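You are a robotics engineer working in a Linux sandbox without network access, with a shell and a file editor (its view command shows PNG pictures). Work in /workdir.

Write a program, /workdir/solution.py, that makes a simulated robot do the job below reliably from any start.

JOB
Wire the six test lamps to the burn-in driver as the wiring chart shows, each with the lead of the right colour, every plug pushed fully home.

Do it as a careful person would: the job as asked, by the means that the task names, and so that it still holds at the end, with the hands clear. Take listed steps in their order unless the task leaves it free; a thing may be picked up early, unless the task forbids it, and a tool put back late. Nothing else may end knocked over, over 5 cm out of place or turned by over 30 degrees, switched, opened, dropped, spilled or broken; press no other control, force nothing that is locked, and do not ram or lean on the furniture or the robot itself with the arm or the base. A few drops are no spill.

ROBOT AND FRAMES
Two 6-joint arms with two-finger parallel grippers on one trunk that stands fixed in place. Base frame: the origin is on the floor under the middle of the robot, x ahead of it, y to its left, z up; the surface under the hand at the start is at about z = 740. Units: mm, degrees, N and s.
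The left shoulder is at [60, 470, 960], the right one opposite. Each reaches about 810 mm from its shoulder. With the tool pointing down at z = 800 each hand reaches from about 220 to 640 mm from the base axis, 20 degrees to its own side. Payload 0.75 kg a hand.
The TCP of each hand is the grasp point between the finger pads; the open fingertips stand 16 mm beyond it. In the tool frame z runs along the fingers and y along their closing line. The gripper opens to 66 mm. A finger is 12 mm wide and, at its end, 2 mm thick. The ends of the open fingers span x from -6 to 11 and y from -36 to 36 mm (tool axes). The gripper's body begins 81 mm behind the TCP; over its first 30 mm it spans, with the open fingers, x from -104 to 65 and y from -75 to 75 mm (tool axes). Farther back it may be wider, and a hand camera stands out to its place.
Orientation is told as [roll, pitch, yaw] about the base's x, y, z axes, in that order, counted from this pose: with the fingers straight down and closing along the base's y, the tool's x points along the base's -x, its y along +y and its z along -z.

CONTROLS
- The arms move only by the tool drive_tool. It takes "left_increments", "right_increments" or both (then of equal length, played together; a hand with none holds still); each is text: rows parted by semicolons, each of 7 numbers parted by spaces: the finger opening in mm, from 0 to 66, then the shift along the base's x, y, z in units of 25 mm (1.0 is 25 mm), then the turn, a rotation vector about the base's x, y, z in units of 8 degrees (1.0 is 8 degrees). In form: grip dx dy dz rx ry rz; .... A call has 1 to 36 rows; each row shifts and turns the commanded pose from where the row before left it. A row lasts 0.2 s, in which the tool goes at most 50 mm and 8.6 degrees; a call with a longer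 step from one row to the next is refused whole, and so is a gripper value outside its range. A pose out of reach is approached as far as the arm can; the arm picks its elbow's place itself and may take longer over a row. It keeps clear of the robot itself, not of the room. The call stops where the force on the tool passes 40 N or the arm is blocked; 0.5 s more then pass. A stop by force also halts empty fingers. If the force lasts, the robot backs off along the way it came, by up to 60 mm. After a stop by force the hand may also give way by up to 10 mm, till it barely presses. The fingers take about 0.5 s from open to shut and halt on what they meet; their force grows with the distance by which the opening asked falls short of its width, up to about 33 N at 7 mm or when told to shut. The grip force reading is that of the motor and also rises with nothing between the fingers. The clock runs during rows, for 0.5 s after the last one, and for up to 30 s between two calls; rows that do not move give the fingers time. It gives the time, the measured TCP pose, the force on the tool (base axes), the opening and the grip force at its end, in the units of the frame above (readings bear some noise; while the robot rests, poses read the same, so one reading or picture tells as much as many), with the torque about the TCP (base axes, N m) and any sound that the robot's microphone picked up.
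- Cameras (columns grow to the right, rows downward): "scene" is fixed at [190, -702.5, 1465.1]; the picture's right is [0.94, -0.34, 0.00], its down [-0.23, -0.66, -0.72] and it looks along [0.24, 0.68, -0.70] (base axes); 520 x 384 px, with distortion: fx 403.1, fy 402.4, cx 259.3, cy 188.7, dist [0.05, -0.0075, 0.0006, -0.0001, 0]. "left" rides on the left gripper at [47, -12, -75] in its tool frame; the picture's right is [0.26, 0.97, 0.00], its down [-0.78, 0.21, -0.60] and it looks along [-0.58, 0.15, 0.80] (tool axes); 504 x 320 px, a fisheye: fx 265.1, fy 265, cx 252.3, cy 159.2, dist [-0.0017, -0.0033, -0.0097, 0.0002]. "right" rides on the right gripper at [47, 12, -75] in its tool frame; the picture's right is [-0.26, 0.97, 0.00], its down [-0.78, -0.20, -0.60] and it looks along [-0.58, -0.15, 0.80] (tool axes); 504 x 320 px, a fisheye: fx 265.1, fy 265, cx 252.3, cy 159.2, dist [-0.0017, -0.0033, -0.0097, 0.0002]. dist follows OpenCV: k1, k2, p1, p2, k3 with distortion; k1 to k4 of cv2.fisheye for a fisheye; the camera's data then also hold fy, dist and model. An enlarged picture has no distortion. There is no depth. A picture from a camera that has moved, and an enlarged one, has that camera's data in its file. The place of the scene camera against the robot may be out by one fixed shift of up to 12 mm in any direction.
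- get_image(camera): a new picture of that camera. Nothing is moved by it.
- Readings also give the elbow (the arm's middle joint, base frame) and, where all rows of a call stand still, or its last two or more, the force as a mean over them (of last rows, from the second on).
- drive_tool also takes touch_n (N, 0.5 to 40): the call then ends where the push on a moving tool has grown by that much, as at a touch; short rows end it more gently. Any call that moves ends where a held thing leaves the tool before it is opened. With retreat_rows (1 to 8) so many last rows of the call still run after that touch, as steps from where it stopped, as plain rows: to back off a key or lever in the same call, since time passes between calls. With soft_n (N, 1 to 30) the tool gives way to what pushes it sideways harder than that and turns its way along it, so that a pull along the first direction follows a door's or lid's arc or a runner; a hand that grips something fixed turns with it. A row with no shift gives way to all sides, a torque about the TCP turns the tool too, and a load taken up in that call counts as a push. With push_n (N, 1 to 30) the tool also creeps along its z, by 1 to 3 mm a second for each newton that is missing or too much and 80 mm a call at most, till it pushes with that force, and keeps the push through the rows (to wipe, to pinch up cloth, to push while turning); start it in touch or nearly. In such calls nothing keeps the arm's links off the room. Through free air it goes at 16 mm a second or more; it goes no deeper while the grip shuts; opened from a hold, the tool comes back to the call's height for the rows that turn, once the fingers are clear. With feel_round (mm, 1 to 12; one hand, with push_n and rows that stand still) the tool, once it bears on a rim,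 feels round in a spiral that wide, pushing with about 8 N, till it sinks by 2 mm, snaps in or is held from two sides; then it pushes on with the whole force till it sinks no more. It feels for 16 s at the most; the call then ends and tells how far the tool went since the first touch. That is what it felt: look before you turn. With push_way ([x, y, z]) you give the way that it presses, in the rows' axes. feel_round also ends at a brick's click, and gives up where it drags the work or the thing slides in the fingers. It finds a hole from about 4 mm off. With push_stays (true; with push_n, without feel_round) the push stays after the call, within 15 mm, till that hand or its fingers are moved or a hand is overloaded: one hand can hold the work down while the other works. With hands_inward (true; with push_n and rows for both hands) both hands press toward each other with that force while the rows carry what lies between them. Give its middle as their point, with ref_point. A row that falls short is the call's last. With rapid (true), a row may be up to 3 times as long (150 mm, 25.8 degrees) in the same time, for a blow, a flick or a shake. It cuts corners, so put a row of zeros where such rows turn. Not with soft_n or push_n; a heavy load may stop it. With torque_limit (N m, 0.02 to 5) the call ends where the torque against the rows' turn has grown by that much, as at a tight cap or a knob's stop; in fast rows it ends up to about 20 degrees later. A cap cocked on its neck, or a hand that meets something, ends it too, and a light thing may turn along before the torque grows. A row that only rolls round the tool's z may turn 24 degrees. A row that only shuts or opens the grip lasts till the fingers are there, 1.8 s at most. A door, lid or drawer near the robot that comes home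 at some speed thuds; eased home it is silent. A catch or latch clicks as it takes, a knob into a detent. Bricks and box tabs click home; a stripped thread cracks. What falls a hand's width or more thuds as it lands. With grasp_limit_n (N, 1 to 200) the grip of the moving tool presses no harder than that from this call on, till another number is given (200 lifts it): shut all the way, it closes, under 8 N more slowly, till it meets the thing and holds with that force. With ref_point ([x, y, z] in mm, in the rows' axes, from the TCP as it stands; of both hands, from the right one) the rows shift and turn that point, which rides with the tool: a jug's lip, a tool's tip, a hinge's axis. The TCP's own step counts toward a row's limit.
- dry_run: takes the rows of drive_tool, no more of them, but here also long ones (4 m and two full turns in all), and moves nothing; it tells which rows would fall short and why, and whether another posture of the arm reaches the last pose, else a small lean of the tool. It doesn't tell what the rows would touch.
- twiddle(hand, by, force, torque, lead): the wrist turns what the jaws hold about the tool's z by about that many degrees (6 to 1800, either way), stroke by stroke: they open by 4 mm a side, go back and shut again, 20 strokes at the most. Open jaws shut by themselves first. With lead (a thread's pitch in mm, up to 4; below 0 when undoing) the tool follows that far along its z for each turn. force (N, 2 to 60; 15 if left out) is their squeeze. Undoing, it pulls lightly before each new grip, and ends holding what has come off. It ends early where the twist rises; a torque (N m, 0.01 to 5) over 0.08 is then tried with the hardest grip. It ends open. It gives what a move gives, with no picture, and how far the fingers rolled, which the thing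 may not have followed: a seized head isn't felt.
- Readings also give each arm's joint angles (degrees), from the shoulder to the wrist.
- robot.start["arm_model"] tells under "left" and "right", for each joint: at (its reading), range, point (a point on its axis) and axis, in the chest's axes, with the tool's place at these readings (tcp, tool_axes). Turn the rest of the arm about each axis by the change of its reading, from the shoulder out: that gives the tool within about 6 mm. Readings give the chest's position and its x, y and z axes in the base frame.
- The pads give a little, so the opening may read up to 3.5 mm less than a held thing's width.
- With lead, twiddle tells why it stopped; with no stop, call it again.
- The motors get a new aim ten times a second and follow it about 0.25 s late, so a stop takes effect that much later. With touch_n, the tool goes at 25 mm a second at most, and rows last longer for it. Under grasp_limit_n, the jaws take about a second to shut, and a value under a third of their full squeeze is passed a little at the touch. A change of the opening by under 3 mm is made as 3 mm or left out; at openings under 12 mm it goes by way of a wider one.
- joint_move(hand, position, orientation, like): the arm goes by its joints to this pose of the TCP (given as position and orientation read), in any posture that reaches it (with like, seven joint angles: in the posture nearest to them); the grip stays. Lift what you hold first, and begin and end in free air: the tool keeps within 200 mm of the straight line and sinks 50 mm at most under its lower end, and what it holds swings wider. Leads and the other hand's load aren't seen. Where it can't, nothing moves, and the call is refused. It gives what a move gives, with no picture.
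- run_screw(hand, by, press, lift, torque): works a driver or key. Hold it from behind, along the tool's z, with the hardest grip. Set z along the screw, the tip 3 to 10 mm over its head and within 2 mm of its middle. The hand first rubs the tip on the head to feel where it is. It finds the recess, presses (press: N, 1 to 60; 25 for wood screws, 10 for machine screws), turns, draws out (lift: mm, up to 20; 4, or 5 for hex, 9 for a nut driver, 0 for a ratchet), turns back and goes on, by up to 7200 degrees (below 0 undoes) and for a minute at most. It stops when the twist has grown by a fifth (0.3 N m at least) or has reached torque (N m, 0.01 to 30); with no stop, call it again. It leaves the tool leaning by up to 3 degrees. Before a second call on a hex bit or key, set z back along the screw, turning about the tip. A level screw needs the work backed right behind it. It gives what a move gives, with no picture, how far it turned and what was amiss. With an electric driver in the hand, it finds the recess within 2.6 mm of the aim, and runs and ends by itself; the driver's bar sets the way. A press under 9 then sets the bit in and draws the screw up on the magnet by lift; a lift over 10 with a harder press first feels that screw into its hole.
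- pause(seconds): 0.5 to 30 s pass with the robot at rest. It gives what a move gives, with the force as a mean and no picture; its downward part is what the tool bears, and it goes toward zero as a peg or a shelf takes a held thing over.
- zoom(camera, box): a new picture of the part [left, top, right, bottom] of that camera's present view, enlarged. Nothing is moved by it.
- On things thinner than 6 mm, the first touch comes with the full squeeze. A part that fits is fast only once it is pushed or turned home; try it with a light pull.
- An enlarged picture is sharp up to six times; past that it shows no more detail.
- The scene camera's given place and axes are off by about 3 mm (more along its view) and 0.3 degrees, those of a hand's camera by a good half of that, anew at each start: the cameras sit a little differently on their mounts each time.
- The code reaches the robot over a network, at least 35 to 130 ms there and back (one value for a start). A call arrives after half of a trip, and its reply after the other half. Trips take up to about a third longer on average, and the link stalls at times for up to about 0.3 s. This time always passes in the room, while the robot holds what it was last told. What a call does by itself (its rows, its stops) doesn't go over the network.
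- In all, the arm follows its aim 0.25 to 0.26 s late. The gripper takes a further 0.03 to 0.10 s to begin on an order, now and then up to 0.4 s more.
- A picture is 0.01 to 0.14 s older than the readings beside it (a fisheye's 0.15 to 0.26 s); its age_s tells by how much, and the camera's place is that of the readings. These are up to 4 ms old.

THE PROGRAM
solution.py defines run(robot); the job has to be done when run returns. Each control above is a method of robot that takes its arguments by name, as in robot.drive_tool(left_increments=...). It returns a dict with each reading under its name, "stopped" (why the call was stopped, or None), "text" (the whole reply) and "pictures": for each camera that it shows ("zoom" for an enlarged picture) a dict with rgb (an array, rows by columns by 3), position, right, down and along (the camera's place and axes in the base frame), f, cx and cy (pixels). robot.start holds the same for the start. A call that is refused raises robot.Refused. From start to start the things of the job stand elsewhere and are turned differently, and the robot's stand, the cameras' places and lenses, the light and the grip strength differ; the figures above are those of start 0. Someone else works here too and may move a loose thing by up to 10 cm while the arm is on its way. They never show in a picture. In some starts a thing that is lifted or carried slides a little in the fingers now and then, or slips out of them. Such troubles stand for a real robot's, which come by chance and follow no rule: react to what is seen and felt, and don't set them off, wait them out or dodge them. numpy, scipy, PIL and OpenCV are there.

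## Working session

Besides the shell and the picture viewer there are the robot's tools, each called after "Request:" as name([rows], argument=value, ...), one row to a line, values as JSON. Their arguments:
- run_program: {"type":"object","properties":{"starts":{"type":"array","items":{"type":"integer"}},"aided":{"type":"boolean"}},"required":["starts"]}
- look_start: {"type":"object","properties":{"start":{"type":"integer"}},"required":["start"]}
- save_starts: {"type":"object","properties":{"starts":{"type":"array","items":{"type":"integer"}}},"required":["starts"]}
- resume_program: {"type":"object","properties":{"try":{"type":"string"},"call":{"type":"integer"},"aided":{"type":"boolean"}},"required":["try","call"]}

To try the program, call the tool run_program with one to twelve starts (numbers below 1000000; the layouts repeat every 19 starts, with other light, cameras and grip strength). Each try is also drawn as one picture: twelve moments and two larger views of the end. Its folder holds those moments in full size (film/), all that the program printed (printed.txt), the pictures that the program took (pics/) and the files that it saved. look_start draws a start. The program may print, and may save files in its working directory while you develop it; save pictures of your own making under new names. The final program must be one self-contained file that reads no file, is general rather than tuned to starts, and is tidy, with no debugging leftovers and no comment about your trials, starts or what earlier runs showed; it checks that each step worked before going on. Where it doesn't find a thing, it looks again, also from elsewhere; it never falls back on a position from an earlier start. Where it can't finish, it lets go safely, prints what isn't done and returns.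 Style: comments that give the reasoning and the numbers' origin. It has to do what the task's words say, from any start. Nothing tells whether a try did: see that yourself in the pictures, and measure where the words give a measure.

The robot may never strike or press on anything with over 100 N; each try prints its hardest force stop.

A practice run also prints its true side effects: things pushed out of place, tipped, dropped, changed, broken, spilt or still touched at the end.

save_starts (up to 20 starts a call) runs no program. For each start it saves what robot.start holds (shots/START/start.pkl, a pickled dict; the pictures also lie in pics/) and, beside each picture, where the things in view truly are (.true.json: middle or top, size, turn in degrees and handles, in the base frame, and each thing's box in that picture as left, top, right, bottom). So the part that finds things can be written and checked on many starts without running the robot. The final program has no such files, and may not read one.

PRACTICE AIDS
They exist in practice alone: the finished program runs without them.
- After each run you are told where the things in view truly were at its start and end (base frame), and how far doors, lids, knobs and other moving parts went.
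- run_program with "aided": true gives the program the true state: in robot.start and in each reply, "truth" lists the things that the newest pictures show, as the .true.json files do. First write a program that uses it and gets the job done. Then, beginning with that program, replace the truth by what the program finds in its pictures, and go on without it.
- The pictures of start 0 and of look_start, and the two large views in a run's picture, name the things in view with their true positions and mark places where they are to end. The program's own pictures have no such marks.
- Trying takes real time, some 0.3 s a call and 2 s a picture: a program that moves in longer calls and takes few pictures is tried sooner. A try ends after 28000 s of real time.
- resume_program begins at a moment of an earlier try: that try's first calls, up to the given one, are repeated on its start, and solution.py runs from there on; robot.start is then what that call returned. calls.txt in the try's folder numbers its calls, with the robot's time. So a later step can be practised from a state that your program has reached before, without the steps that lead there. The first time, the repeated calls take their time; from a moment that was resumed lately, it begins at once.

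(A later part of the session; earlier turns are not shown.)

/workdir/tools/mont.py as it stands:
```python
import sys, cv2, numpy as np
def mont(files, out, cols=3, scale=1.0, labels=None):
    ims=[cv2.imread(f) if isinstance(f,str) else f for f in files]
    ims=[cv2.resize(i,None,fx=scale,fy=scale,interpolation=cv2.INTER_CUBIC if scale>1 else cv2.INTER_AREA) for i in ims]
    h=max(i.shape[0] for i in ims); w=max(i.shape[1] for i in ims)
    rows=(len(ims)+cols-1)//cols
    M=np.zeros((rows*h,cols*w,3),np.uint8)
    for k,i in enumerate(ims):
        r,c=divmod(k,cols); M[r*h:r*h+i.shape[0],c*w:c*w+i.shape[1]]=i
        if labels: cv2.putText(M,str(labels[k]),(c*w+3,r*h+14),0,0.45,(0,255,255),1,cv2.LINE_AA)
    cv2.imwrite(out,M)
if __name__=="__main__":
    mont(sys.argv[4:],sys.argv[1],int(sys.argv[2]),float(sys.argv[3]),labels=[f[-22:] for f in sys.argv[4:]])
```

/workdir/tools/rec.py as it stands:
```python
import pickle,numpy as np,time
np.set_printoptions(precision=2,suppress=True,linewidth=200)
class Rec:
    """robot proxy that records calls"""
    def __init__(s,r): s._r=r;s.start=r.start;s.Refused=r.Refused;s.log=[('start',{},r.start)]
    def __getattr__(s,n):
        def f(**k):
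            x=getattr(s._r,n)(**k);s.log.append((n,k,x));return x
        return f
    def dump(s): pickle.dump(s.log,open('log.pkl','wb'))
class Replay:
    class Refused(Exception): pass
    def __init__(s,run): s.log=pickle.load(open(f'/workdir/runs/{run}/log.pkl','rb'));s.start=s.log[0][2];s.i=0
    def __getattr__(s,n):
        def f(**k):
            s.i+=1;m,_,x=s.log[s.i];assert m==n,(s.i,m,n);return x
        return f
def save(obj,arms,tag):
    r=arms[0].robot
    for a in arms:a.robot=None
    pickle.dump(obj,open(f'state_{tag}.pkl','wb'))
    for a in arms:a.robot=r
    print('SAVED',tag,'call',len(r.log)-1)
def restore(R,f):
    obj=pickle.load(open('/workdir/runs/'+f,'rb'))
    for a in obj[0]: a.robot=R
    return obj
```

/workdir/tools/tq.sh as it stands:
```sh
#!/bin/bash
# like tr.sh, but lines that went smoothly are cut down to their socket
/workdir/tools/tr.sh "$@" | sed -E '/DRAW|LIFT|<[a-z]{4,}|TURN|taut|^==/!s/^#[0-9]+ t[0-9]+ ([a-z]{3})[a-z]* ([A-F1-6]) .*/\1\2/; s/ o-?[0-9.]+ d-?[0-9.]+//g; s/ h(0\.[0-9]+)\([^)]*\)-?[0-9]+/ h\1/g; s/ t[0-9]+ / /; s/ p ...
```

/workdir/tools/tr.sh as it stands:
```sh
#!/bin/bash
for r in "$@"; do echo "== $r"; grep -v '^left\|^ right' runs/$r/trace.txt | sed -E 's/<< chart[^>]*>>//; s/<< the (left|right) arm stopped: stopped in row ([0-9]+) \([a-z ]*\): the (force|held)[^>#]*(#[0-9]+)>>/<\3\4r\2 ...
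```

```bash
cd /workdir && tools/tq.sh 032_start1012 032_start1023 | cut -c1-260
```

```text
== 032_start1012
#88 <fingers closed to 0.0 mm, wh#97> red (385,85,-20) (400,131,-22) <yel yel (438,258,10) (447,200,8) <red blu (417,19,12) (428,-27,14) <gre gre (408,-99,-6) (412,-154,-10) <blu whi (437,-348,-12) (423,-408,-14) bla (442,-208,2) (445,-269,2) 
#122 blu(380,320,825) gre(363,-145,837) blu(377,312,824) gre(386,-281,833) blu(360,417,829) gre(358,-263,835) blu(370,460,827) gre(384,-461,829) LIFT [402.   4.] -30 h0.69 F7:6.7 F17:1.4! F20:-0.8 IA:-0.5 [blu517] LIF
gre5 blu3 bla6 blaD whiE whi4 red1 yel2 #500 yellow C l (439,258,32) c0.1 cl179 cr0.2 DRAW n66 c0.8 (406,238) (-46,-38) p0.7 3.6 7 
yelC #571 red B l (494,37,-14) c0.6 cl178 cr13.9 DRAW n66 c2.6 (376,24) (-98,-35) p2.0 2.7 5 TIGHT 93 
#590 red B l (492,37,-16) c0.5 cl183 cr13.1 <force#602r8> 
#604 red B l (496,36,-14) c0.7 cl106 cr15.5 DRAW n66 c2.7 (386,23) (-98,-35) p1.7 2.5 3 TIGHT 92 
#622 red B l (494,36,-14) c0.7 cl124 cr16.1 <fingers do not get down besi#637> 
#639 F-14:2.4 F-20:35.3 lag6 lag7 lag8 TIGHT 145 <lead is caught fast #668> 
#671 << a red plug was not found on the mat #686>> 
#685 F20:-26.2 <plug did not go home in sock#695> <fingers closed to 0.0 mm, wh#698> I1:24.3 
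#702 red 1 l (439,57,-32) c0.5 cl356 cr0.3 DRAW n66 c1.3 (408,41) (-30,-52) p1.8 2.9 4 
#732 red 1 l (344,59,-132) c0.4 cl155 cr0.0 DRAW n66 c1.5 (371,2) (-15,-88) p2.1 2.9 5 
#760 red 1 l (486,29,2) c1.0 cl213 cr54.9 <fingers do not get down besi#777> 
#779 red B l (405,137,48) c0.0 cl126 cr0.1 lag8 lag7 lag10 TIGHT 267 <lead is caught fast #810> 
#813 red B l (430,183,18) c0.0 cl10 cr0.2 lag7 lag9 TIGHT 217 <lead is caught fast #841> 
#844 red B l (460,192,0) c0.1 cl279 cr0.5 DRAW n66 c0.9 (390,199) (-68,57) p0.8 3.2 4 TIGHT 0 
#870 red B l (406,233,-16) c0.3 cl149 cr0.0 DRAW n20 c0.5 (371,236) (-22,39) p0.9 3.6 8 
#893 red B l (377,283,18) c0.2 cl67 cr0.0 lag6 lag10 TIGHT 217 <lead is caught fast #925> 
#928 red B l (394,308,-2) c0.4 cl70 cr0.1 DRAW n66 c0.6 (361,300) (-22,-39) p1.1 3.6 8 
#951 red B l (393,316,6) c0.4 cl152 cr0.1 DRAW n66 c0.7 (361,303) (-22,-39) p0.8 3.8 7 
#972 red B l (404,311,-2) c0.4 cl124 cr0.1 lag6 lag6 lag9 TIGHT 193 <lead is caught fast #999> 
#1002 red B l (398,315,-28) c0.7 cl63 cr0.1 DRAW n66 c0.7 (366,318) (-22,-39) p1.3 3.4 7 
#1023 red B l (382,310,-28) c0.8 cl104 cr0.1 DRAW n66 c0.7 (350,312) (-22,-39) p1.6 3.4 6 
#1050 red 1 l (502,143,-10) c0.4 cl73 cr54.9 DRAW n33 c2.3 (422,157) (-60,-0) p4.2 3.8 6 TIGHT 12 
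#1083 red B l (398,325,-12) c0.7 cl111 cr0.1 lag7 lag10 TIGHT 192 <lead is caught fast #1110> 
#1113 red B l (407,386,42) c0.2 cl56 cr0.0 DRAW n66 c0.8 (382,348) (-23,-132) p1.0 3.6 5 
#1142 red B l (339,294,44) c0.2 cl51 cr0.0 DRAW n66 c0.6 (330,252) (-7,44) p1.3 3.4 6 
#1169 red B l (335,336,40) c0.2 cl72 cr0.0 lag6 lag10 TIGHT 217 <lead is caught fast #1203> 
#1206 red B l (488,132,-20) c0.3 cl0 cr7.7 DRAW n32 c7.0 (434,151) (-45,-0) p1.5 3.2 8 
#1235 red 1 l (449,106,-40) c0.5 cl0 cr0.3 lag6 lag9 TIGHT 264 <lead is caught fast #1259> 
#1262 red 1 l (473,93,-28) c0.5 cl2 cr0.3 lag8 lag14 TIGHT 265 <lead is caught fast #1288> 
#1291 red 1 l (469,84,34) c1.0 cl0 cr0.2 lag7 lag12 TIGHT 265 <lead is caught fast #1317> 
redB #1328 red B l (363,292,84) c0.2 cl7 cr0.0 DRAW n66 c0.5 (378,248) (-7,-44) p0.9 3.4 6 
redB #1359 red B l (321,272,92) c0.2 cl15 cr0.0 DRAW n66 c0.8 (348,230) (-7,-44) p1.4 3.4 6 IA:-0.6 [blu516] IC:-0.5 [yel516] I2:9.8 F20:-26.0S <plug did not go home in sock#1398> <fingers closed to 0.0 mm, wh#1401> I2:10.2 I3:0.4 [blu515
#1420 yellow 2 l (455,54,-46) c0.8 cl286 cr0.1 DRAW n33 c4.0 (393,110) (-91,-77) p0.9 3.6 6 TIGHT 93 
#1468 yellow 2 l (442,40,-54) c0.8 cl181 cr0.1 DRAW n33 c1.0 (409,87) (-70,-25) p4.7 3.8 9 TIGHT 37 
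#1492 yellow 2 l (418,25,-56) c0.8 cl0 cr0.1 h0.67 F7:6.4 F17:4.6 F21:2.3 fork 12.6 fork 12.6 fork 12.8 <fingers do not get behind th#1529> I2:-14.0 
#1533 <robot refused a call: dev ti#1534> << Not done: no plug is home in 1, 2, B. #1535>> << t 1926.5 real 4410 heard ['pop', 'pop'] snaps 11 #1535>> 
== 032_start1023
bla6 blaD blu3 bluA #224 red 1 l (427,112,2) c0.5 cl47 cr0.0 DRAW n51 c0.7 (382,110) (-37,-65) p2.0 1.9 31 
#249 red B l (425,172,4) c0.0 cl27 cr0.0 DRAW n49 c0.8 (388,170) (-75,-0) p1.9 4.5 6 
red1 #300 red B l (363,191,60) c0.0 cl129 cr0.0 DRAW n66 c0.7 (344,158) (-7,-44) p2.2 4.8 6 <held#316r1> 
redB yelC #380 yellow 2 l (383,221,108) c0.9 cl0 cr0.0 h0.56 F7:3.0 F20:-26.0S <plug did not go home in sock#406> I2:11.3 
#407 yellow 2 r (504,53,74) c4.1 cl176 cr54.9 <fingers do not get down besi#437> 
#439 yellow 2 l (483,36,-68) c1.3 cl61 cr4.5 h0.34 <plug does not lie in the fin#458> I2:10.3 
#463 F-14:0.8 F-20:27.3 red(511,55,775) yel(360,123,929) LIFT [409.  -3.] -25 h0.75 F7:6.1 F17:0.2! F20:-1.1 IC:0.6 [yel517] 
yel2 #556 green 5 r (478,-79,30) c0.3 cl102 cr0.5 DRAW n66 c2.3 (299,-124) (-23,132) p-0.1 3.5 8 
whi4 whiE #644 green 5 r (457,-70,26) c0.3 cl90 cr1.1 DRAW n66 c2.4 (324,-110) (-84,-30) p-0.8 2.2 31 
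#668 green 5 r (379,-125,18) c0.3 cl298 cr0.0 lag6 lag9 TIGHT 72 <lead is caught fast #713> 
#716 green 5 r (373,-121,2) c0.2 cl36 cr0.0 DRAW n60 c0.5 (336,-123) (-7,44) p-0.9 3.2 6 
gre5 #775 green F r (483,-86,40) c0.2 cl180 cr10.7 DRAW n18 c10.5 (447,-117) (-22,-39) p0.3 2.6 31 
#796 green F r (485,-108,46) c0.2 cl77 cr43.2 DRAW n44 c7.1 (427,-159) (-42,-15) p-0.3 2.6 26 
#817 green F r (453,-135,40) c0.1 cl140 cr0.6 <fingers do not get down besi#826> 
#828 green F r (458,-140,30) c0.2 cl31 cr1.0 DRAW n43 c4.6 (296,-154) (-23,132) p-0.9 2.2 31 TIGHT 0 
#855 green F r (428,-138,0) c0.1 cl319 cr0.2 DRAW n43 c2.6 (375,-138) (-56,20) p-0.2 5.4 12 TIGHT 48 
#873 green F r (425,-141,2) c0.1 cl371 cr0.2 <force#883r12> IF:-12.8 
#888 F-14:16.4 red(511,55,775) gre(340,-132,900) LIFT [ 410. -404.] -30 h0.48 F7:4.8 F17:-1.5! F20:-0.5 I5:1.8 [gre517] 
greF #1014 red 1 l (519,66,-24) c0.8 cl47 cr1.6 DRAW n66 c1.4 (479,86) (-45,-0) p3.1 2.6 30 
red1 
```

```bash
cd /workdir && for r in 027 029 030 032; do for d in runs/${r}_start*; do s=${d##*start}; echo -n "L$((s%19)) $r s$s "; grep -o '<< t [0-9]*.*snaps [0-9]*' $d/trace.txt | sed -E "s/real [0-9]+//; s/<< //; s/'//g" | cut -c1-60 | tr '\n' ' '; echo " draws $(grep -o DRAW $d/trace.txt | wc -l) setb $(grep -o '<<' $d/trace.txt | wc -l) lifts $(grep -oE 'LIFT|HOIST' $d/trace.txt | wc -l) $(grep -c 'Not done' $d/trace.txt)"; done; done | sort -V | cut -c1-110
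```

```text
L0 027 s0 t 835.3  heard [] snaps 12  draws 4 setb 3 lifts 0 0
L0 029 s0 t 1383.0  heard [pop, pop, pop, pop] snaps 16  draws 12 setb 15 lifts 3 0
L0 030 s95 t 837.7  heard [] snaps 12  draws 5 setb 3 lifts 0 0
L0 032 s1007 t 945.3  heard [] snaps 12  draws 7 setb 5 lifts 0 0
L1 027 s1 t 726.5  heard [] snaps 12  draws 4 setb 3 lifts 0 0
L1 029 s1 t 897.6  heard [] snaps 12  draws 6 setb 4 lifts 1 0
L1 030 s96 t 799.0  heard [] snaps 12  draws 4 setb 3 lifts 0 0
L3 027 s3 t 815.7  heard [] snaps 12  draws 4 setb 6 lifts 0 0
L3 029 s3 t 774.0  heard [] snaps 12  draws 2 setb 6 lifts 1 0
L3 030 s98 t 814.3  heard [] snaps 12  draws 4 setb 4 lifts 1 0
L3 032 s1010 t 817.8  heard [] snaps 12  draws 2 setb 3 lifts 2 0
L4 027 s4 t 940.5  heard [] snaps 12  draws 8 setb 5 lifts 0 0
L4 029 s4 t 1086.8  heard [] snaps 12  draws 11 setb 4 lifts 1 0
L4 030 s99 t 1146.1  heard [] snaps 12  draws 12 setb 6 lifts 1 0
L4 032 s1011 t 888.6  heard [] snaps 12  draws 5 setb 3 lifts 1 0
L5 027 s5 t 882.0  heard [] snaps 12  draws 7 setb 6 lifts 0 0
L5 029 s5 t 1249.4  heard [pop, pop, pop] snaps 14  draws 8 setb 15 lifts 5 1
L5 030 s100 t 1001.2  heard [] snaps 12  draws 8 setb 3 lifts 1 0
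L5 032 s1012 t 1926.5  heard [pop, pop] snaps 11  draws 19 setb 26 lifts 2 1
L6 029 s6 t 1101.1  heard [pop] snaps 13  draws 8 setb 9 lifts 2 0
L6 030 s101 t 994.8  heard [pop] snaps 13  draws 7 setb 7 lifts 1 0
L6 032 s1013 t 780.2  heard [] snaps 12  draws 5 setb 4 lifts 0 0
L9 029 s9 t 829.5  heard [] snaps 12  draws 6 setb 4 lifts 1 0
L9 030 s104 t 840.9  heard [] snaps 12  draws 4 setb 3 lifts 0 0
L9 032 s1016 t 834.4  heard [] snaps 12  draws 6 setb 4 lifts 1 0
L12 027 s12 t 738.5  heard [] snaps 12  draws 4 setb 5 lifts 0 0
L12 029 s12 t 807.7  heard [] snaps 12  draws 2 setb 5 lifts 2 0
L12 030 s107 t 759.4  heard [] snaps 12  draws 2 setb 3 lifts 0 0
L12 032 s1019 t 758.9  heard [] snaps 12  draws 5 setb 5 lifts 0 0
L13 027 s13 t 805.4  heard [] snaps 12  draws 7 setb 3 lifts 0 0
L13 029 s13 t 925.5  heard [] snaps 12  draws 8 setb 4 lifts 2 0
L13 030 s108 t 831.2  heard [] snaps 12  draws 6 setb 3 lifts 0 0
L14 027 s14 t 709.5  heard [] snaps 12  draws 2 setb 4 lifts 0 0
L15 027 s15 t 690.2  heard [] snaps 12  draws 1 setb 3 lifts 0 0
L16 027 s16 t 1247.0  heard [] snaps 11  draws 15 setb 16 lifts 0 1
L16 029 s16 t 803.1  heard [] snaps 12  draws 4 setb 6 lifts 1 0
L16 030 s111 t 1167.7  heard [pop] snaps 13  draws 8 setb 7 lifts 1 0
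L16 032 s1023 t 1414.0  heard [pop, pop, pop] snaps 15  draws 11 setb 12 lifts 2 0
L17 027 s17 t 1129.0  heard [] snaps 11  draws 7 setb 17 lifts 0 1
L17 029 s17 t 913.1  heard [thud] snaps 12  draws 6 setb 6 lifts 1 0
L17 030 s112 t 1549.9  heard [pop, pop] snaps 6  draws 16 setb 23 lifts 3 1
L17 032 s131 t 1085.4  heard [] snaps 12  draws 10 setb 4 lifts 2 0
L17 032 s150 t 1980.8  heard [pop, pop] snaps 13  draws 13 setb 25 lifts 4 1
L17 032 s1024 t 999.5  heard [] snaps 12  draws 8 setb 7 lifts 2 0
L18 027 s18 t 689.3  heard [] snaps 12  draws 2 setb 3 lifts 0 0
L18 029 s18 t 812.4  heard [] snaps 12  draws 5 setb 5 lifts 1 0
L18 030 s113 t 755.0  heard [] snaps 12  draws 3 setb 4 lifts 0 0
L18 032 s1025 t 722.5  heard [] snaps 12  draws 1 setb 3 lifts 0 0
```

```bash
cd /workdir && cat src/p4_plug.py; for d in runs/032_start* runs/030_start* ; do s=${d##*start}; echo -n "L$((s%19)) "; sed -n 3p $d/trace.txt | sed -E 's/\([^)]*\)//g' | tr -s ' ' | cut -c1-100; done | sort -V
```

```text
# ---------------------------------------------------------------- plugs in pictures

# A plug's own axes: x toward the pin, from the middle of the body's front face. The body is a
# square of 14 mm with bulging sides, and a tapered sleeve leads into the cable.
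PIN, BODY, SLEEVE, HALF_WIDTH = 9.0, 26.0, 9.6, 7.0
CORNERS = np.vstack([np.array([(0, 6.8, -2.2), (0, 6.8, 2.2), (0, 5.6, 5.6)]) @ turn(90 * k * X)
                     for k in range(4)])
CIRCLE = np.array([turn(30 * k * X) @ Y for k in range(12)])
BODY_SHAPE = np.vstack([size * CORNERS - back * X for back, size in
                        ((0, 0.9), (1, 1.0), (BODY - 1, 1.0), (BODY, 0.9))])
SLEEVE_SHAPE = np.vstack([4.35 * CIRCLE - BODY * X, 2.9 * CIRCLE - (BODY + SLEEVE) * X])
CABLE_SHAPE = np.vstack([2 * CIRCLE - BODY * X, 2 * CIRCLE - (BODY + 25) * X])
PIN_SHAPE = np.vstack([2.5 * CIRCLE, 2.0 * CIRCLE + PIN * X])

# Each lead's red, green and blue over the mat's, which takes out the light and the colour cast.
COLOURS = {"red": (1.68, 0.53, 0.55), "yellow": (1.97, 1.26, 0.56), "blue": (0.66, 0.75, 1.43),
           "green": (0.66, 1.0, 0.68), "white": (1.98, 1.45, 1.62), "black": (0.53, 0.39, 0.44)}
MAT, CABLE = 324, 440  # the mat's depth in front of the sockets and a cable's length, as pictured

# A loose plug: its body's middle, the pin's heading, and mm² of other things close round it.
Plug = collections.namedtuple("Plug", "colour middle heading clutter")


def tint(rgb):
    """Logs of red and blue over green, and of brightness, which counts a third: shade alters it."""
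    red, green, blue = np.moveaxis(np.log(np.float32(rgb)), -1, 0)
    return np.stack([red - green, blue - green, 0.35 * green], axis=-1)


def sort_colours(rgb, on_mat):
    """Each pixel's index in COLOURS, or -1 for mat. In thin things and at edges the two blend."""
    filled = np.where(on_mat[..., None], rgb, np.median(rgb[on_mat], axis=0))
    mat = cv2.medianBlur(np.uint8(filled), 71)
    kinds = [(index if share > 0.5 else -1, 1 + share * (np.array(colour) - 1))
             for index, colour in enumerate(COLOURS.values()) for share in (0.3, 0.6, 1.0)]
    kinds += [(-1, light ** np.array([1.04, 1.0, 1.03])) for light in (1.0, 0.8, 0.6, 0.45)]
    indices, shades = zip(*kinds)
    known = tint(shades)
    nearness = tint((rgb + 8) / (mat + 8.0)) @ known.T - np.sum(known ** 2, axis=1) / 2
    return np.array(indices)[nearness.argmax(axis=-1)]


class TableView:
    """Pictures laid onto the plane of the loose plugs' axes, 1 mm a pixel, sorted by colour."""

    def __init__(self, pictures, sockets):
        self.pictures, self.sockets = pictures, sockets
        inward, left, _ = sockets.axes.T
        along = [picture.position @ left for picture in pictures]
        middle = sockets.point(MAT / 2, np.mean(along), HALF_WIDTH)
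        self.grid = plane_grid(middle, inward, left, MAT, int(np.ptp(along)) + 600)
        kind, steepest = np.full(self.grid.shape[:2], -1), 0.45
        for picture in pictures:  # each spot is taken from the one that looks down on it most
            steep = unit(picture.position - self.grid)[..., 2] * picture.clear(self.grid)
            if np.any(steep > steepest):
                rgb = picture.sample(cv2.GaussianBlur(picture.rgb, (0, 0), 0.7), self.grid)
                kind = np.where(steep > steepest, sort_colours(rgb, steep > 0.45), kind)
            steepest = np.maximum(steep, steepest)
        self.seen = steepest > 0.45
        kind[sockets.gap(self.grid) < 4] = -1  # the black lamps and the white driver
        self.maps = {colour: np.float32(kind == index) for index, colour in enumerate(COLOURS)}
        self.things = sum(self.maps.values())

    def eye(self, place):
        """From where a place was seen."""
        return min((p.position for p in self.pictures), key=lambda eye: np.linalg.norm(eye - place))

    def sample(self, image, middle, heading, length, width):
        """A patch of a map, with its rows along a heading."""
        points = plane_grid(middle, *turn(heading * Z).T[:2], length, width)
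        pixels = np.float32((points - self.grid[0, 0]) @ self.sockets.axes[:, :2])
        return cv2.remap(np.float32(image), pixels, None, cv2.INTER_LINEAR)

    def likeness(self, mask, middle, heading):
        """How well a plug near there, as it would look from the camera, fits the mask."""
        axes = turn(heading * Z)
        sight = (middle - self.eye(middle)) @ axes
        template = np.zeros((4 * 31, 4 * 69), np.float32)  # drawn four times as fine
        for shape, ink in (PIN_SHAPE, 0.2), (CABLE_SHAPE, 1), (SLEEVE_SHAPE, 1), (BODY_SHAPE, 1):
            flat = (shape + BODY / 2 * X - shape[:, 2:] * sight / sight[2])[:, :2]
            cv2.fillConvexPoly(template, cv2.convexHull(np.int32(4 * (flat + (34.5, 15.5)))), ink)
        template = cv2.resize(template, (69, 31), interpolation=cv2.INTER_AREA)
        patch = self.sample(mask, middle, heading, 69 + 22, 31 + 8)
        score, shift = peak(correlate(255 * patch, template))
        return score, heading, middle + axes[:, :2] @ shift

    def plugs(self, colour):
        """The plugs of a colour that are wholly in view."""
        own = self.maps[colour]
        mask = self.things * cv2.morphologyEx(own, cv2.MORPH_CLOSE, disc(11))  # under a cable too
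        thick = cv2.GaussianBlur(mask, (0, 0), 4.5)  # a body reaches 0.85 here, a cable 0.35
        found = []
        for _ in range(8):
            _, level, _, (u, v) = cv2.minMaxLoc(thick)
            if level < 0.6:
                break
            cv2.circle(thick, (u, v), 13, 0, -1)
            heading, middle = 0.0, self.grid[v, u]
            for turns in np.arange(-180, 180, 12), np.arange(-8, 9, 2):
                score, heading, middle = max(
                    (self.likeness(mask, middle, heading + by) for by in turns), key=lambda f: f[0])
            # A cable high above the mat looks thick too, but it does not narrow behind.
            body, behind = (self.sample(own, place, heading, 20, 14).mean()
                            for place in (middle, middle - 34 * direction(heading)))
            if (score > 0.68 and body > max(0.5, behind + 0.25)
                    and self.sample(~self.seen, middle, heading, 52, 16).mean() < 0.03):
                found.append((score, middle, wrap(heading)))
        found.sort(key=lambda f: -f[0])
        return [Plug(colour, middle, heading, self.clutter(colour, middle, heading))
                for index, (_, middle, heading) in enumerate(found)
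                if all(np.linalg.norm(middle - other) > 12 for _, other, _ in found[:index])]

    def find_again(self, plug):
        """The same plug as this view shows it, or None."""
        near = [new for new in self.plugs(plug.colour) if abs(wrap(new.heading - plug.heading)) < 25
                and np.linalg.norm((new.middle - plug.middle)[:2]) < 30]
        return min(near, key=lambda new: np.linalg.norm(new.middle - plug.middle), default=None)

    def clutter(self, colour, middle, heading):
        """What the fingers would enclose with a plug, or what its pin would lift."""
        things, own = (self.sample(mask, middle + 5 * direction(heading), heading, 42, 36)
                       for mask in (self.things, self.maps[colour]))
        things[7:-7] -= cv2.dilate(own, disc(5))[7:-7]  # the body, with its blurred edge
        things[12:-12, 27:] = 0.0                       # the pin
        return np.maximum(things, 0.0).sum()

    def cable(self, plug):
        """Follow a cable from its plug to past its middle: (place, heading) for every 4 mm."""
        maybe = self.things + ~self.seen  # it may go on under another cable, or behind a finger
        line = cv2.GaussianBlur(0.75 * self.maps[plug.colour] + 0.25 * maybe, (0, 0), 1.5)
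        place, heading, path = plug.middle - BODY / 2 * direction(plug.heading), plug.heading, []
        while 4 * len(path) < 0.6 * CABLE:
            score, heading = max(
                (self.sample(line, place - 7 * direction(way), way, 12, 1).mean()
                 - ((way - heading) / 70) ** 2, way) for way in heading + np.arange(-35, 36, 5))
            if score < 0.2:
                break
            place = place - 4 * direction(heading)
            path.append((place, heading))
        return path

    def lying_on(self, plug):
        """The colours that break the line of a plug's cable, and so lie on top of it."""
        colours = set()
        for place, heading in self.cable(plug):
            across = {colour: self.sample(mask, place, heading, 4, 7).sum(axis=0)
                      for colour, mask in self.maps.items()}
            colours |= {colour for colour, mask in self.maps.items()
                        if np.any((across[colour] > 2) & (across[plug.colour] < 0.5))
                        and self.sample(mask, place, heading, 17, 17).sum() > 40}
        return colours

    def room(self, plug=None, path=()):
        """A map of the distance to the nearest thing, leaving out a plug and its cable."""
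        bare = np.uint8(self.things == 0)
        ignored = [(place, 6) for place, _ in path]
        if plug:
            ignored += [(plug.middle + k * direction(plug.heading), 12) for k in (-8, 0, 8, 16)]
        for place, radius in ignored:
            pixel = (place - self.grid[0, 0]) @ self.sockets.axes[:, :2]
            cv2.circle(bare, np.int32(np.round(pixel)), radius, 1, -1)
        return cv2.distanceTransform(cv2.medianBlur(bare, 3), cv2.DIST_L2, 3)

    def free_spot(self, colour, wanted):
        """A place near the wanted one with no other lead round it, to lay a plug on.

        It is clear of the seated plugs, and not far beyond the middle, where the reach ends.
        """
        bare = cv2.medianBlur(np.uint8(self.things == self.maps[colour]), 3)
        room = np.minimum(cv2.distanceTransform(bare, cv2.DIST_L2, 3), 36) * self.seen
        allowed = ((np.abs(self.sockets.gap(self.grid) - 130) < 45)
                   & (self.sockets.arm.side * self.grid[..., 1] > -40))
        merit = room + 1000 * allowed - 0.15 * np.linalg.norm(self.grid - wanted, axis=-1)
        return self.grid.reshape(-1, 3)[merit.argmax()].copy()


L0  << chart: {'red': , 'yellow': , 'blue': , 'green': , 'white': , 'black': } #74>> red <yel yel <red 
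L0  << chart: {'red': , 'yellow': , 'blue': , 'green': , 'white': , 'black': } #74>> red <yel yel <red 
L1  << chart: {'red': , 'yellow': , 'blue': , 'green': , 'white': , 'black': } #70>> red <blu yel blu <
L3  << chart: {'red': , 'yellow': , 'blue': , 'green': , 'white': , 'black': } #74>> red yel blu <gre g
L3  << chart: {'red': , 'yellow': , 'blue': , 'green': , 'white': , 'black': } #74>> red yel blu <gre g
L4  << chart: {'red': , 'yellow': , 'blue': , 'green': , 'white': , 'black': } #68>> red <yel yel <red 
L4  << chart: {'red': , 'yellow': , 'blue': , 'green': , 'white': , 'black': } #68>> red <yel yel <red 
L5  << chart: {'red': , 'yellow': , 'blue': , 'green': , 'white': , 'black': } #68>> red <yel yel <red 
L5  << chart: {'red': , 'yellow': , 'blue': , 'green': , 'white': , 'black': } #68>> red <yel yel <red 
L6  << chart: {'red': , 'yellow': , 'blue': , 'green': , 'white': , 'black': } #68>> red <blu yel blu <
L6  << chart: {'red': , 'yellow': , 'blue': , 'green': , 'white': , 'black': } #68>> red <blu yel blu <
L9  << chart: {'red': , 'yellow': , 'blue': , 'green': , 'white': , 'black': } #68>> red yel blu gre <b
L9  << chart: {'red': , 'yellow': , 'blue': , 'green': , 'white': , 'black': } #68>> red yel blu gre <b
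L12  << chart: {'red': , 'yellow': , 'blue': , 'green': , 'white': , 'black': } #68>> red <blu yel blu g
L12  << chart: {'red': , 'yellow': , 'blue': , 'green': , 'white': , 'black': } #68>> red <blu yel blu <
L13  << chart: {'red': , 'yellow': , 'blue': , 'green': , 'white': , 'black': } #68>> red <yel yel blu g
L16  << chart: {'red': , 'yellow': , 'blue': , 'green': , 'white': , 'black': } #68>> red yel blu gre <b
L16  << chart: {'red': , 'yellow': , 'blue': , 'green': , 'white': , 'black': } #68>> red yel blu gre <b
L17  << chart: {'red': , 'yellow': , 'blue': , 'green': , 'white': , 'black': } #68>> red yel blu <gre g
L17  << chart: {'red': , 'yellow': , 'blue': , 'green': , 'white': , 'black': } #68>> red yel blu <gre g
L17  << chart: {'red': , 'yellow': , 'blue': , 'green': , 'white': , 'black': } #68>> red yel blu <gre g
L17  << chart: {'red': , 'yellow': , 'blue': , 'green': , 'white': , 'black': } #68>> red yel blu <gre g
L18  << chart: {'red': , 'yellow': , 'blue': , 'green': , 'white': , 'black': } #66>> red yel blu gre <b
L18  << chart: {'red': , 'yellow': , 'blue': , 'green': , 'white': , 'black': } #68>> red yel blu gre <b
```

```bash
cd /workdir && ls runs/032_start1012 | grep -E 'draw|shot' | tr '\n' ' '; grep -E '^#(4[0-9][0-9]|5[0-9][0-9]) ' runs/032_start1012/trace.txt | cut -c1-130; cat tools/pic.py | head -30
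```

```text
draw_1011.jpg draw_1038.jpg draw_1071.jpg draw_1124.jpg draw_1157.jpg draw_1223.jpg draw_1339.jpg draw_1370.jpg draw_1458.jpg draw_1481.jpg draw_509.jpg draw_581.jpg draw_613.jpg draw_719.jpg draw_745.jpg draw_855.jpg draw_881.jpg draw_939.jpg draw_960.jpg shot_156.jpg shot_162.jpg shot_170.jpg shot_178.jpg #412 t549 white 4 r (462,-355,-54) c0.3 p25 s0 cl18 cr0.6 o-0.1 d(1.8,1.0,2.2) h0.73(-0.5,-0.8,0.0)0 b(-0.4,-1.1) F7:6.5 F17:0.9! 
#441 t587 red 1 l (385,84,-20) c0.5 p20 s0 cl0 cr0.0 o0.2 d(-0.9,0.5,0.5) h0.87(-0.7,0.0,-0.0)0 b(0.1,-0.4) F7:4.5 F17:-1.0! F0:-1
#470 t628 yellow 2 l (447,200,8) c0.7 p25 s0 cl2 cr0.1 o0.5 d(0.8,-0.9,0.5) h0.80(-1.1,0.2,0.0)0 b(0.1,-0.8) F7:5.7 F17:0.0! F0:0.
#500 t667 yellow C l (439,258,32) c0.1 p25 s0 cl179 cr0.2 DRAW n66 c0.8 (406.9,238.3) (-46.0,-38.6) pinch 0.7 3.6 7 
#522 t692 yellow C l (395,231,42) c0.1 p25 s0 cl0 cr0.0 o1.4 d(-0.4,-1.5,0.1) h0.92(-0.9,0.3,-0.0)0 b(-0.3,-0.3) F7:5.4 F17:-1.2! 
#571 t750 red B l (494,37,-14) c0.6 p30 s0 cl178 cr13.9 DRAW n66 c2.6 (376.3,24.8) (-98.7,-35.9) pinch 2.0 2.7 5 TIGHT 93 
#590 t776 red B l (492,37,-16) c0.5 p30 s0 cl183 cr13.1 << the left arm stopped: stopped in row 8 (left hand): the force on the to
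import sys; sys.path.insert(0,'/workdir/tools')
from rec import *
from mont import mont
def plugs(x,c=''): return ' '.join('%s(%d,%d,%d|%d,%d)'%(t['name'][:3],*t['centre'],(t['yaw']+270)%360-180,t.get('tilt',0)) for t in x.get('truth') or [] if t['name'].endswith('plug') and t['name'].startswith(c))
if __name__=='__main__':
    ims=[];L=[]
    for a in sys.argv[1:]:
        if 'start' in a: R=Replay(a);run=a;continue
        i=int(a)
        while not R.log[i][2].get('pictures'): i+=1
        P=R.log[i][2]['pictures'];k=R.log[i][1].get('camera');p=P.get('zoom') or P.get(k) or list(P.values())[0]
        ims.append(np.ascontiguousarray(np.uint8(p['rgb'])[...,::-1]));L.append(f'{run} {i}');print(run,i,plugs(R.log[i][2]))
    mont(ims,'/workdir/tmp/m.png',min(len(ims),3 if len(ims)>4 else 2),1.0,L)
```

```bash
cd /workdir && python3 tools/mont.py tmp/m.png 3 0.8 runs/032_start1012/draw_{509,581,719,855,1071,1223}.jpg
```

```text
(no output)
```

View /workdir/tmp/m.png

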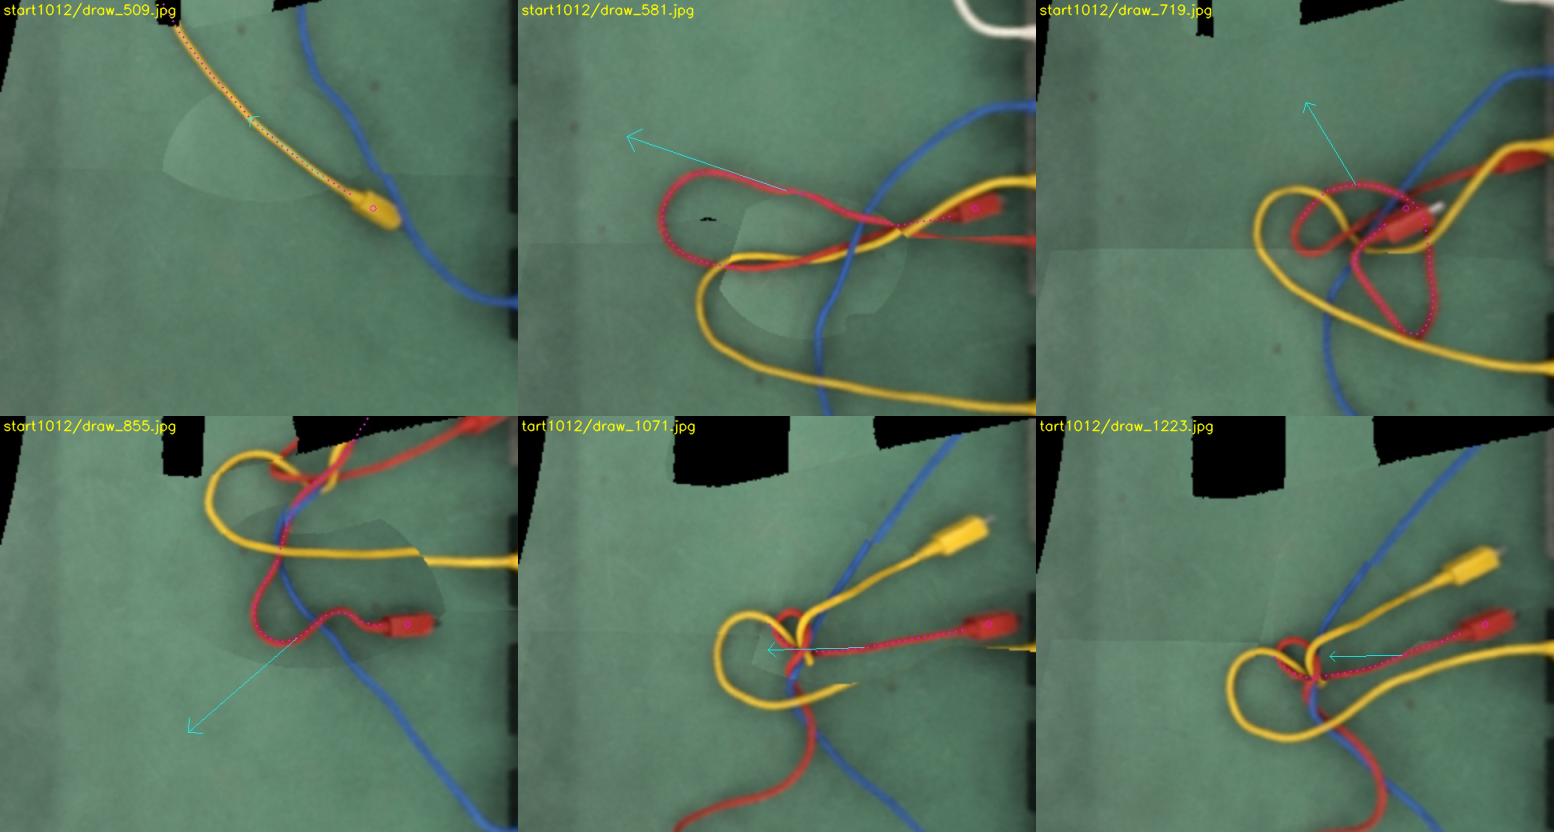

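```bash
cd /workdir && tools/tq.sh 029_start0 029_start5 029_start4 029_start16 029_start12 029_start18 030_start99 | sed -E 's/ DRAW n[0-9]+ c[0-9.]+ \([^)]*\) \([^)]*\)/ DRAW/; s/ p-?[0-9.]+ [0-9.]+//g; s/ cr[0-9.]+//; s/ c[0-9.]+ cl/ cl/' | cut -c1-170 | tr '\n' '|' | sed 's/==/\n==/g'
```

```text
== 029_start0|gre5 greF blu3 bluA red1 redB #297 yellow 2 l (443,182,14) cl25 DRAW <force#315r9> |#317 yellow 2 l (411,189,4) cl233 DRAW |bla6 #369 black D r (399,-280,-86) cl154 DRAW |#386 black D r (387,-225,-60) cl68 DRAW <held#405r2> |blaD #435 yellow C l (408,256,-14) cl0 LIFT [423.  93.] yel(342,280,861) h0.88 F7:5.7 F17:1.4 F20:-0.3! F26:-0.7 IC:-0.0 [yel517] |#475 yellow 2 l (425,86,-4) cl41 DRAW <force#490r11> |#492 yellow 2 l (308,101,-56) cl196 DRAW |#523 yellow 2 l (312,153,-96) cl109 <force#532r1> |#534 F-14:-0.0 F-20:26.0 LIFT [455. 139.] yel(402,153,851) h0.46 F7:6.2 F17:2.6 F20:1.3 F26:-0.1! F32:-0.8 IC:-0.8 [yel516] |whiE #604 white 4 r (391,-309,10) cl153 DRAW |#621 yellow 2 l (388,153,12) cl141 DRAW |#643 white 4 r (354,-252,66) cl345 DRAW |#667 yellow 2 l (344,106,-48) cl178 DRAW |whi4 #714 yellow 2 l (347,106,-56) cl137 h0.81 F7:5.3 F17:0.8 F20:0.3! F26:0.7 I2:-0.9 [yel517] IA:-0.1 [blu517] IB:5.3 F20:-26.4 <plug did not go home in sock#759> IC:-0|#788 F20:-24.3 <plug did not go home in sock#798> <fingers closed to 0.0 mm, wh#801> |#803 black 6 r (383,-233,-132) cl307 <fingers closed to 3.3 mm, wh#820> |#822 black 6 r (460,-146,46) cl231 DRAW <fingers did not catch the bl#843> |#845 black 6 r (459,-146,46) cl220 DRAW |#862 F-14:11.7 LIFT [ 456. -160.]  h0.62 F7:6.7 F17:-0.1! F20:-1.0 ID:-0.5 |bla6 #921 F20:-26.4 <plug did not go home in sock#932> <fingers closed to 0.0 mm, wh#935> |redB 
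== 029_start5|gre5 greF bla6 blaD #254 blue 3 r (439,-15,72) cl0 LIFT [454. -79.] blu(441,-203,897) h0.47 F7:8.0 F17:4.9 F21:0.5! F20:-1.2 I3:0.7 [blu517] |#290 blue A l (487,-60,-4) cl48 DRAW |bluA #338 red 1 l (391,95,-14) cl85 DRAW |yel2 #385 yellow C l (441,262,36) cl151 DRAW |yelC #455 << no loose red plug was found for socket B #471>> |#470 << no loose red plug was found for socket B #485>> |#484 white 4 r (436,-349,-14) cl104 DRAW |#506 white 4 r (383,-296,-6) cl72 DRAW |whi4 whiE #587 red 1 l (383,34,6) cl174 DRAW <fingers did not catch the re#619> |#621 red B l (426,44,-6) cl212 DRAW |#638 << no loose red plug was found for socket 1 #653>> |#652 << no loose red plug was found for socket 1 #667>> |#666 << no loose red plug was found for socket 1 #681>> |#680 << no loose red plug was found for socket 1 #695>> |#694 red B l (365,39,-34) cl0 LIFT [420. 135.] red(355,42,859) h0.84 F7:6.5 F17:0.9 F20:-1.8! F26:-2.1 IB:1.3 [red517] |#741 F-14:19.0 LIFT [454. 170.] red(350,283,858) h0.81 F7:5.9 F17:-1.2! F20:-1.9 IB:1.0 [red517] |#772 F-14:13.8 LIFT [454. 169.] red(336,275,859) h0.77 <plug has slid too far in the#786> IB:5.9 |#791 << no loose red plug was found for socket B #806>> |#805 red 1 l (450,147,-20) cl175 DRAW <fingers did not catch the re#826> |#828 F20:-25.1 <plug did not go home in sock#838> <fingers closed to 0.0 mm, wh#841> |redB #879 F-14:3.7 F-20:30.0 LIFT [448. 195.] red(367,233,851) h0.79 F7:4.8 F17:-1.1! F20:-1.9 IB:0.8 [red517] IA:0.1 [blu517] IB:1.0 [red517] IC:0.8 [yel517] I2:-0.5 [ye|
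== 029_start4|greF gre5 blu3 bluA redB #238 red 1 l (422,89,-20) cl47 DRAW |red1 #304 yellow 2 l (445,225,44) cl248 DRAW |#326 yellow 2 l (361,144,48) cl192 DRAW |#347 yellow 2 l (364,44,30) cl0 LIFT [432.  98.] yel(407,-75,868) h0.81 F7:5.7 F17:-0.2! F20:-1.2 I2:-0.4 [yel517] |#384 yellow C l (501,47,46) cl44 DRAW |#401 yellow C l (424,47,44) cl222 DRAW |yelC #454 black 6 r (412,-183,22) cl149 DRAW |blaD bla6 #538 white E r (444,-367,0) cl166 DRAW |#557 white E r (364,-312,-6) cl269 DRAW |#576 white 4 r (340,-255,-26) cl284 DRAW |#605 white E r (302,-150,-48) cl176 h0.57 <plug has slid too far in the#634> IE:5.2 |#639 white 4 r (281,-60,96) cl37 DRAW |#658 white E r (355,-141,2) cl168 DRAW |whi4 whiE 
== 029_start16|blu3 bluA bla6 blaD #234 red 1 l (428,111,2) cl50 DRAW <fingers did not catch the re#255> |#257 red 1 l (422,114,2) cl78 DRAW |#276 green F r (488,-110,2) cl11 LIFT [ 421. -297.] gre(373,-48,860) h0.76 F7:6.5 F17:1.2 F20:-1.3! F26:-1.7 IF:0.3 [gre517] |gre5 redB red1 whi4 #434 white E r (470,-401,-58) cl157 DRAW <held#449r2> |#451 white E r (470,-400,-58) cl156 DRAW <held#466r1> |whiE yelC yel2 
== 029_start12|greF gre5 blu3 #181 blue A l (419,34,-20) cl0 <fingers do not get down besi#190> |#192 blue A l (434,43,-8) cl0 DRAW |bluA #260 red 1 l (424,115,38) cl0 LIFT [444. 134.] red(347,41,858) h0.78 F7:4.0 F20:5.4 F26:4.3 F32:3.5 F38:-1.0! F38:-0.6 I1:-0.0 [red516] |redB bla6 blaD #410 yellow 2 l (451,235,6) cl92 DRAW |yel2 yelC #493 white E r (419,-379,-24) cl0 LIFT [ 459. -190.] whi(480,-414,857) h0.74 F7:7.6 F17:2.5 F20:-0.9! F26:-1.3 IE:0.5 [whi517] |#531 white 4 r (451,-182,10) cl0 h0.57 F7:5.2 F17:2.0 F20:0.7! F26:-0.1 <force#560r2> I4:0.4 [whi516] |#564 F20:-1.1 F26:-1.1 F32:-1.2 F38:-1.4 F38:-1.3 I4:0.3 [whi516] IF:0.2 [gre517] IE:0.5 [whi517] ID:0.4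 I6:1.3 I5:1.4 [gre517] I4:0.9 [whi516] I3:0.9 [blu517] I2:-1.2 [y|
== 029_start18|bla6 blaD whi4 whiE #233 green 5 r (422,-106,8) cl220 DRAW |#256 green 5 r (355,-81,14) cl1 LIFT [ 401. -190.] gre(382,-123,862) h0.66 F7:5.9 F17:2.5 F20:0.4! F26:-1.8 I5:1.3 [gre517] |#291 green F r (389,-152,-12) cl224 DRAW |#308 green F r (348,-152,-60) cl335 DRAW <held#323r2> |#325 green F r (343,-152,-64) cl385 <force#335r9> IF:-15.0 |#340 green F r (338,-158,-70) cl266 DRAW |#357 green F r (325,-126,-76) cl2 h0.68 taut 1.8 F7:4.1 F17:-1.1 F20:-1.9! F26:-1.3 IF:0.6 [gre517] |blu3 bluA redB red1 #517 yellow 2 l (438,236,4) cl213 DRAW |yel2 yelC 
== 030_start99|#88 green F r (477,-127,2) cl0 h0.59 taut [0.5 1.5] F7:8.0 F17:2.2! F20:0.1 IF:-1.3 [gre517] |gre5 blu3 bluA redB red1 #292 yellow 2 l (443,224,44) cl259 DRAW 8 |#317 yellow 2 l (406,151,60) cl192 DRAW 28 |yel2 #379 yellow C l (365,184,54) cl122 DRAW 6 |#406 yellow C l (326,66,72) cl96 DRAW 28 |yelC #460 white E r (445,-368,0) cl170 DRAW 6 |#488 white E r (347,-341,-4) cl250 DRAW 5 |#511 white E r (335,-355,12) cl237 h0.58 <plug has slid too far in the#523> IE:4.5 |whiE #558 white 4 r (375,-282,126) cl218 DRAW 3 |whi4 #619 black D r (422,-240,20) cl106 DRAW 5 |#642 black 6 r (417,-204,18) cl308 DRAW 8 |#681 black D r (362,-276,16) cl109 DRAW 28 <held#708r2> |#710 black D r (363,-282,12) cl113 LIFT [405. -82.] 38  h0.45 F7:7.9 F17:-0.1! F20:-0.0 ID:-1.1 |#765 black 6 r (434,40,38) cl206 DRAW 0 4 <held#792r2> |#794 black 6 r (414,30,66) cl89 DRAW 2 |bla6 |
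```

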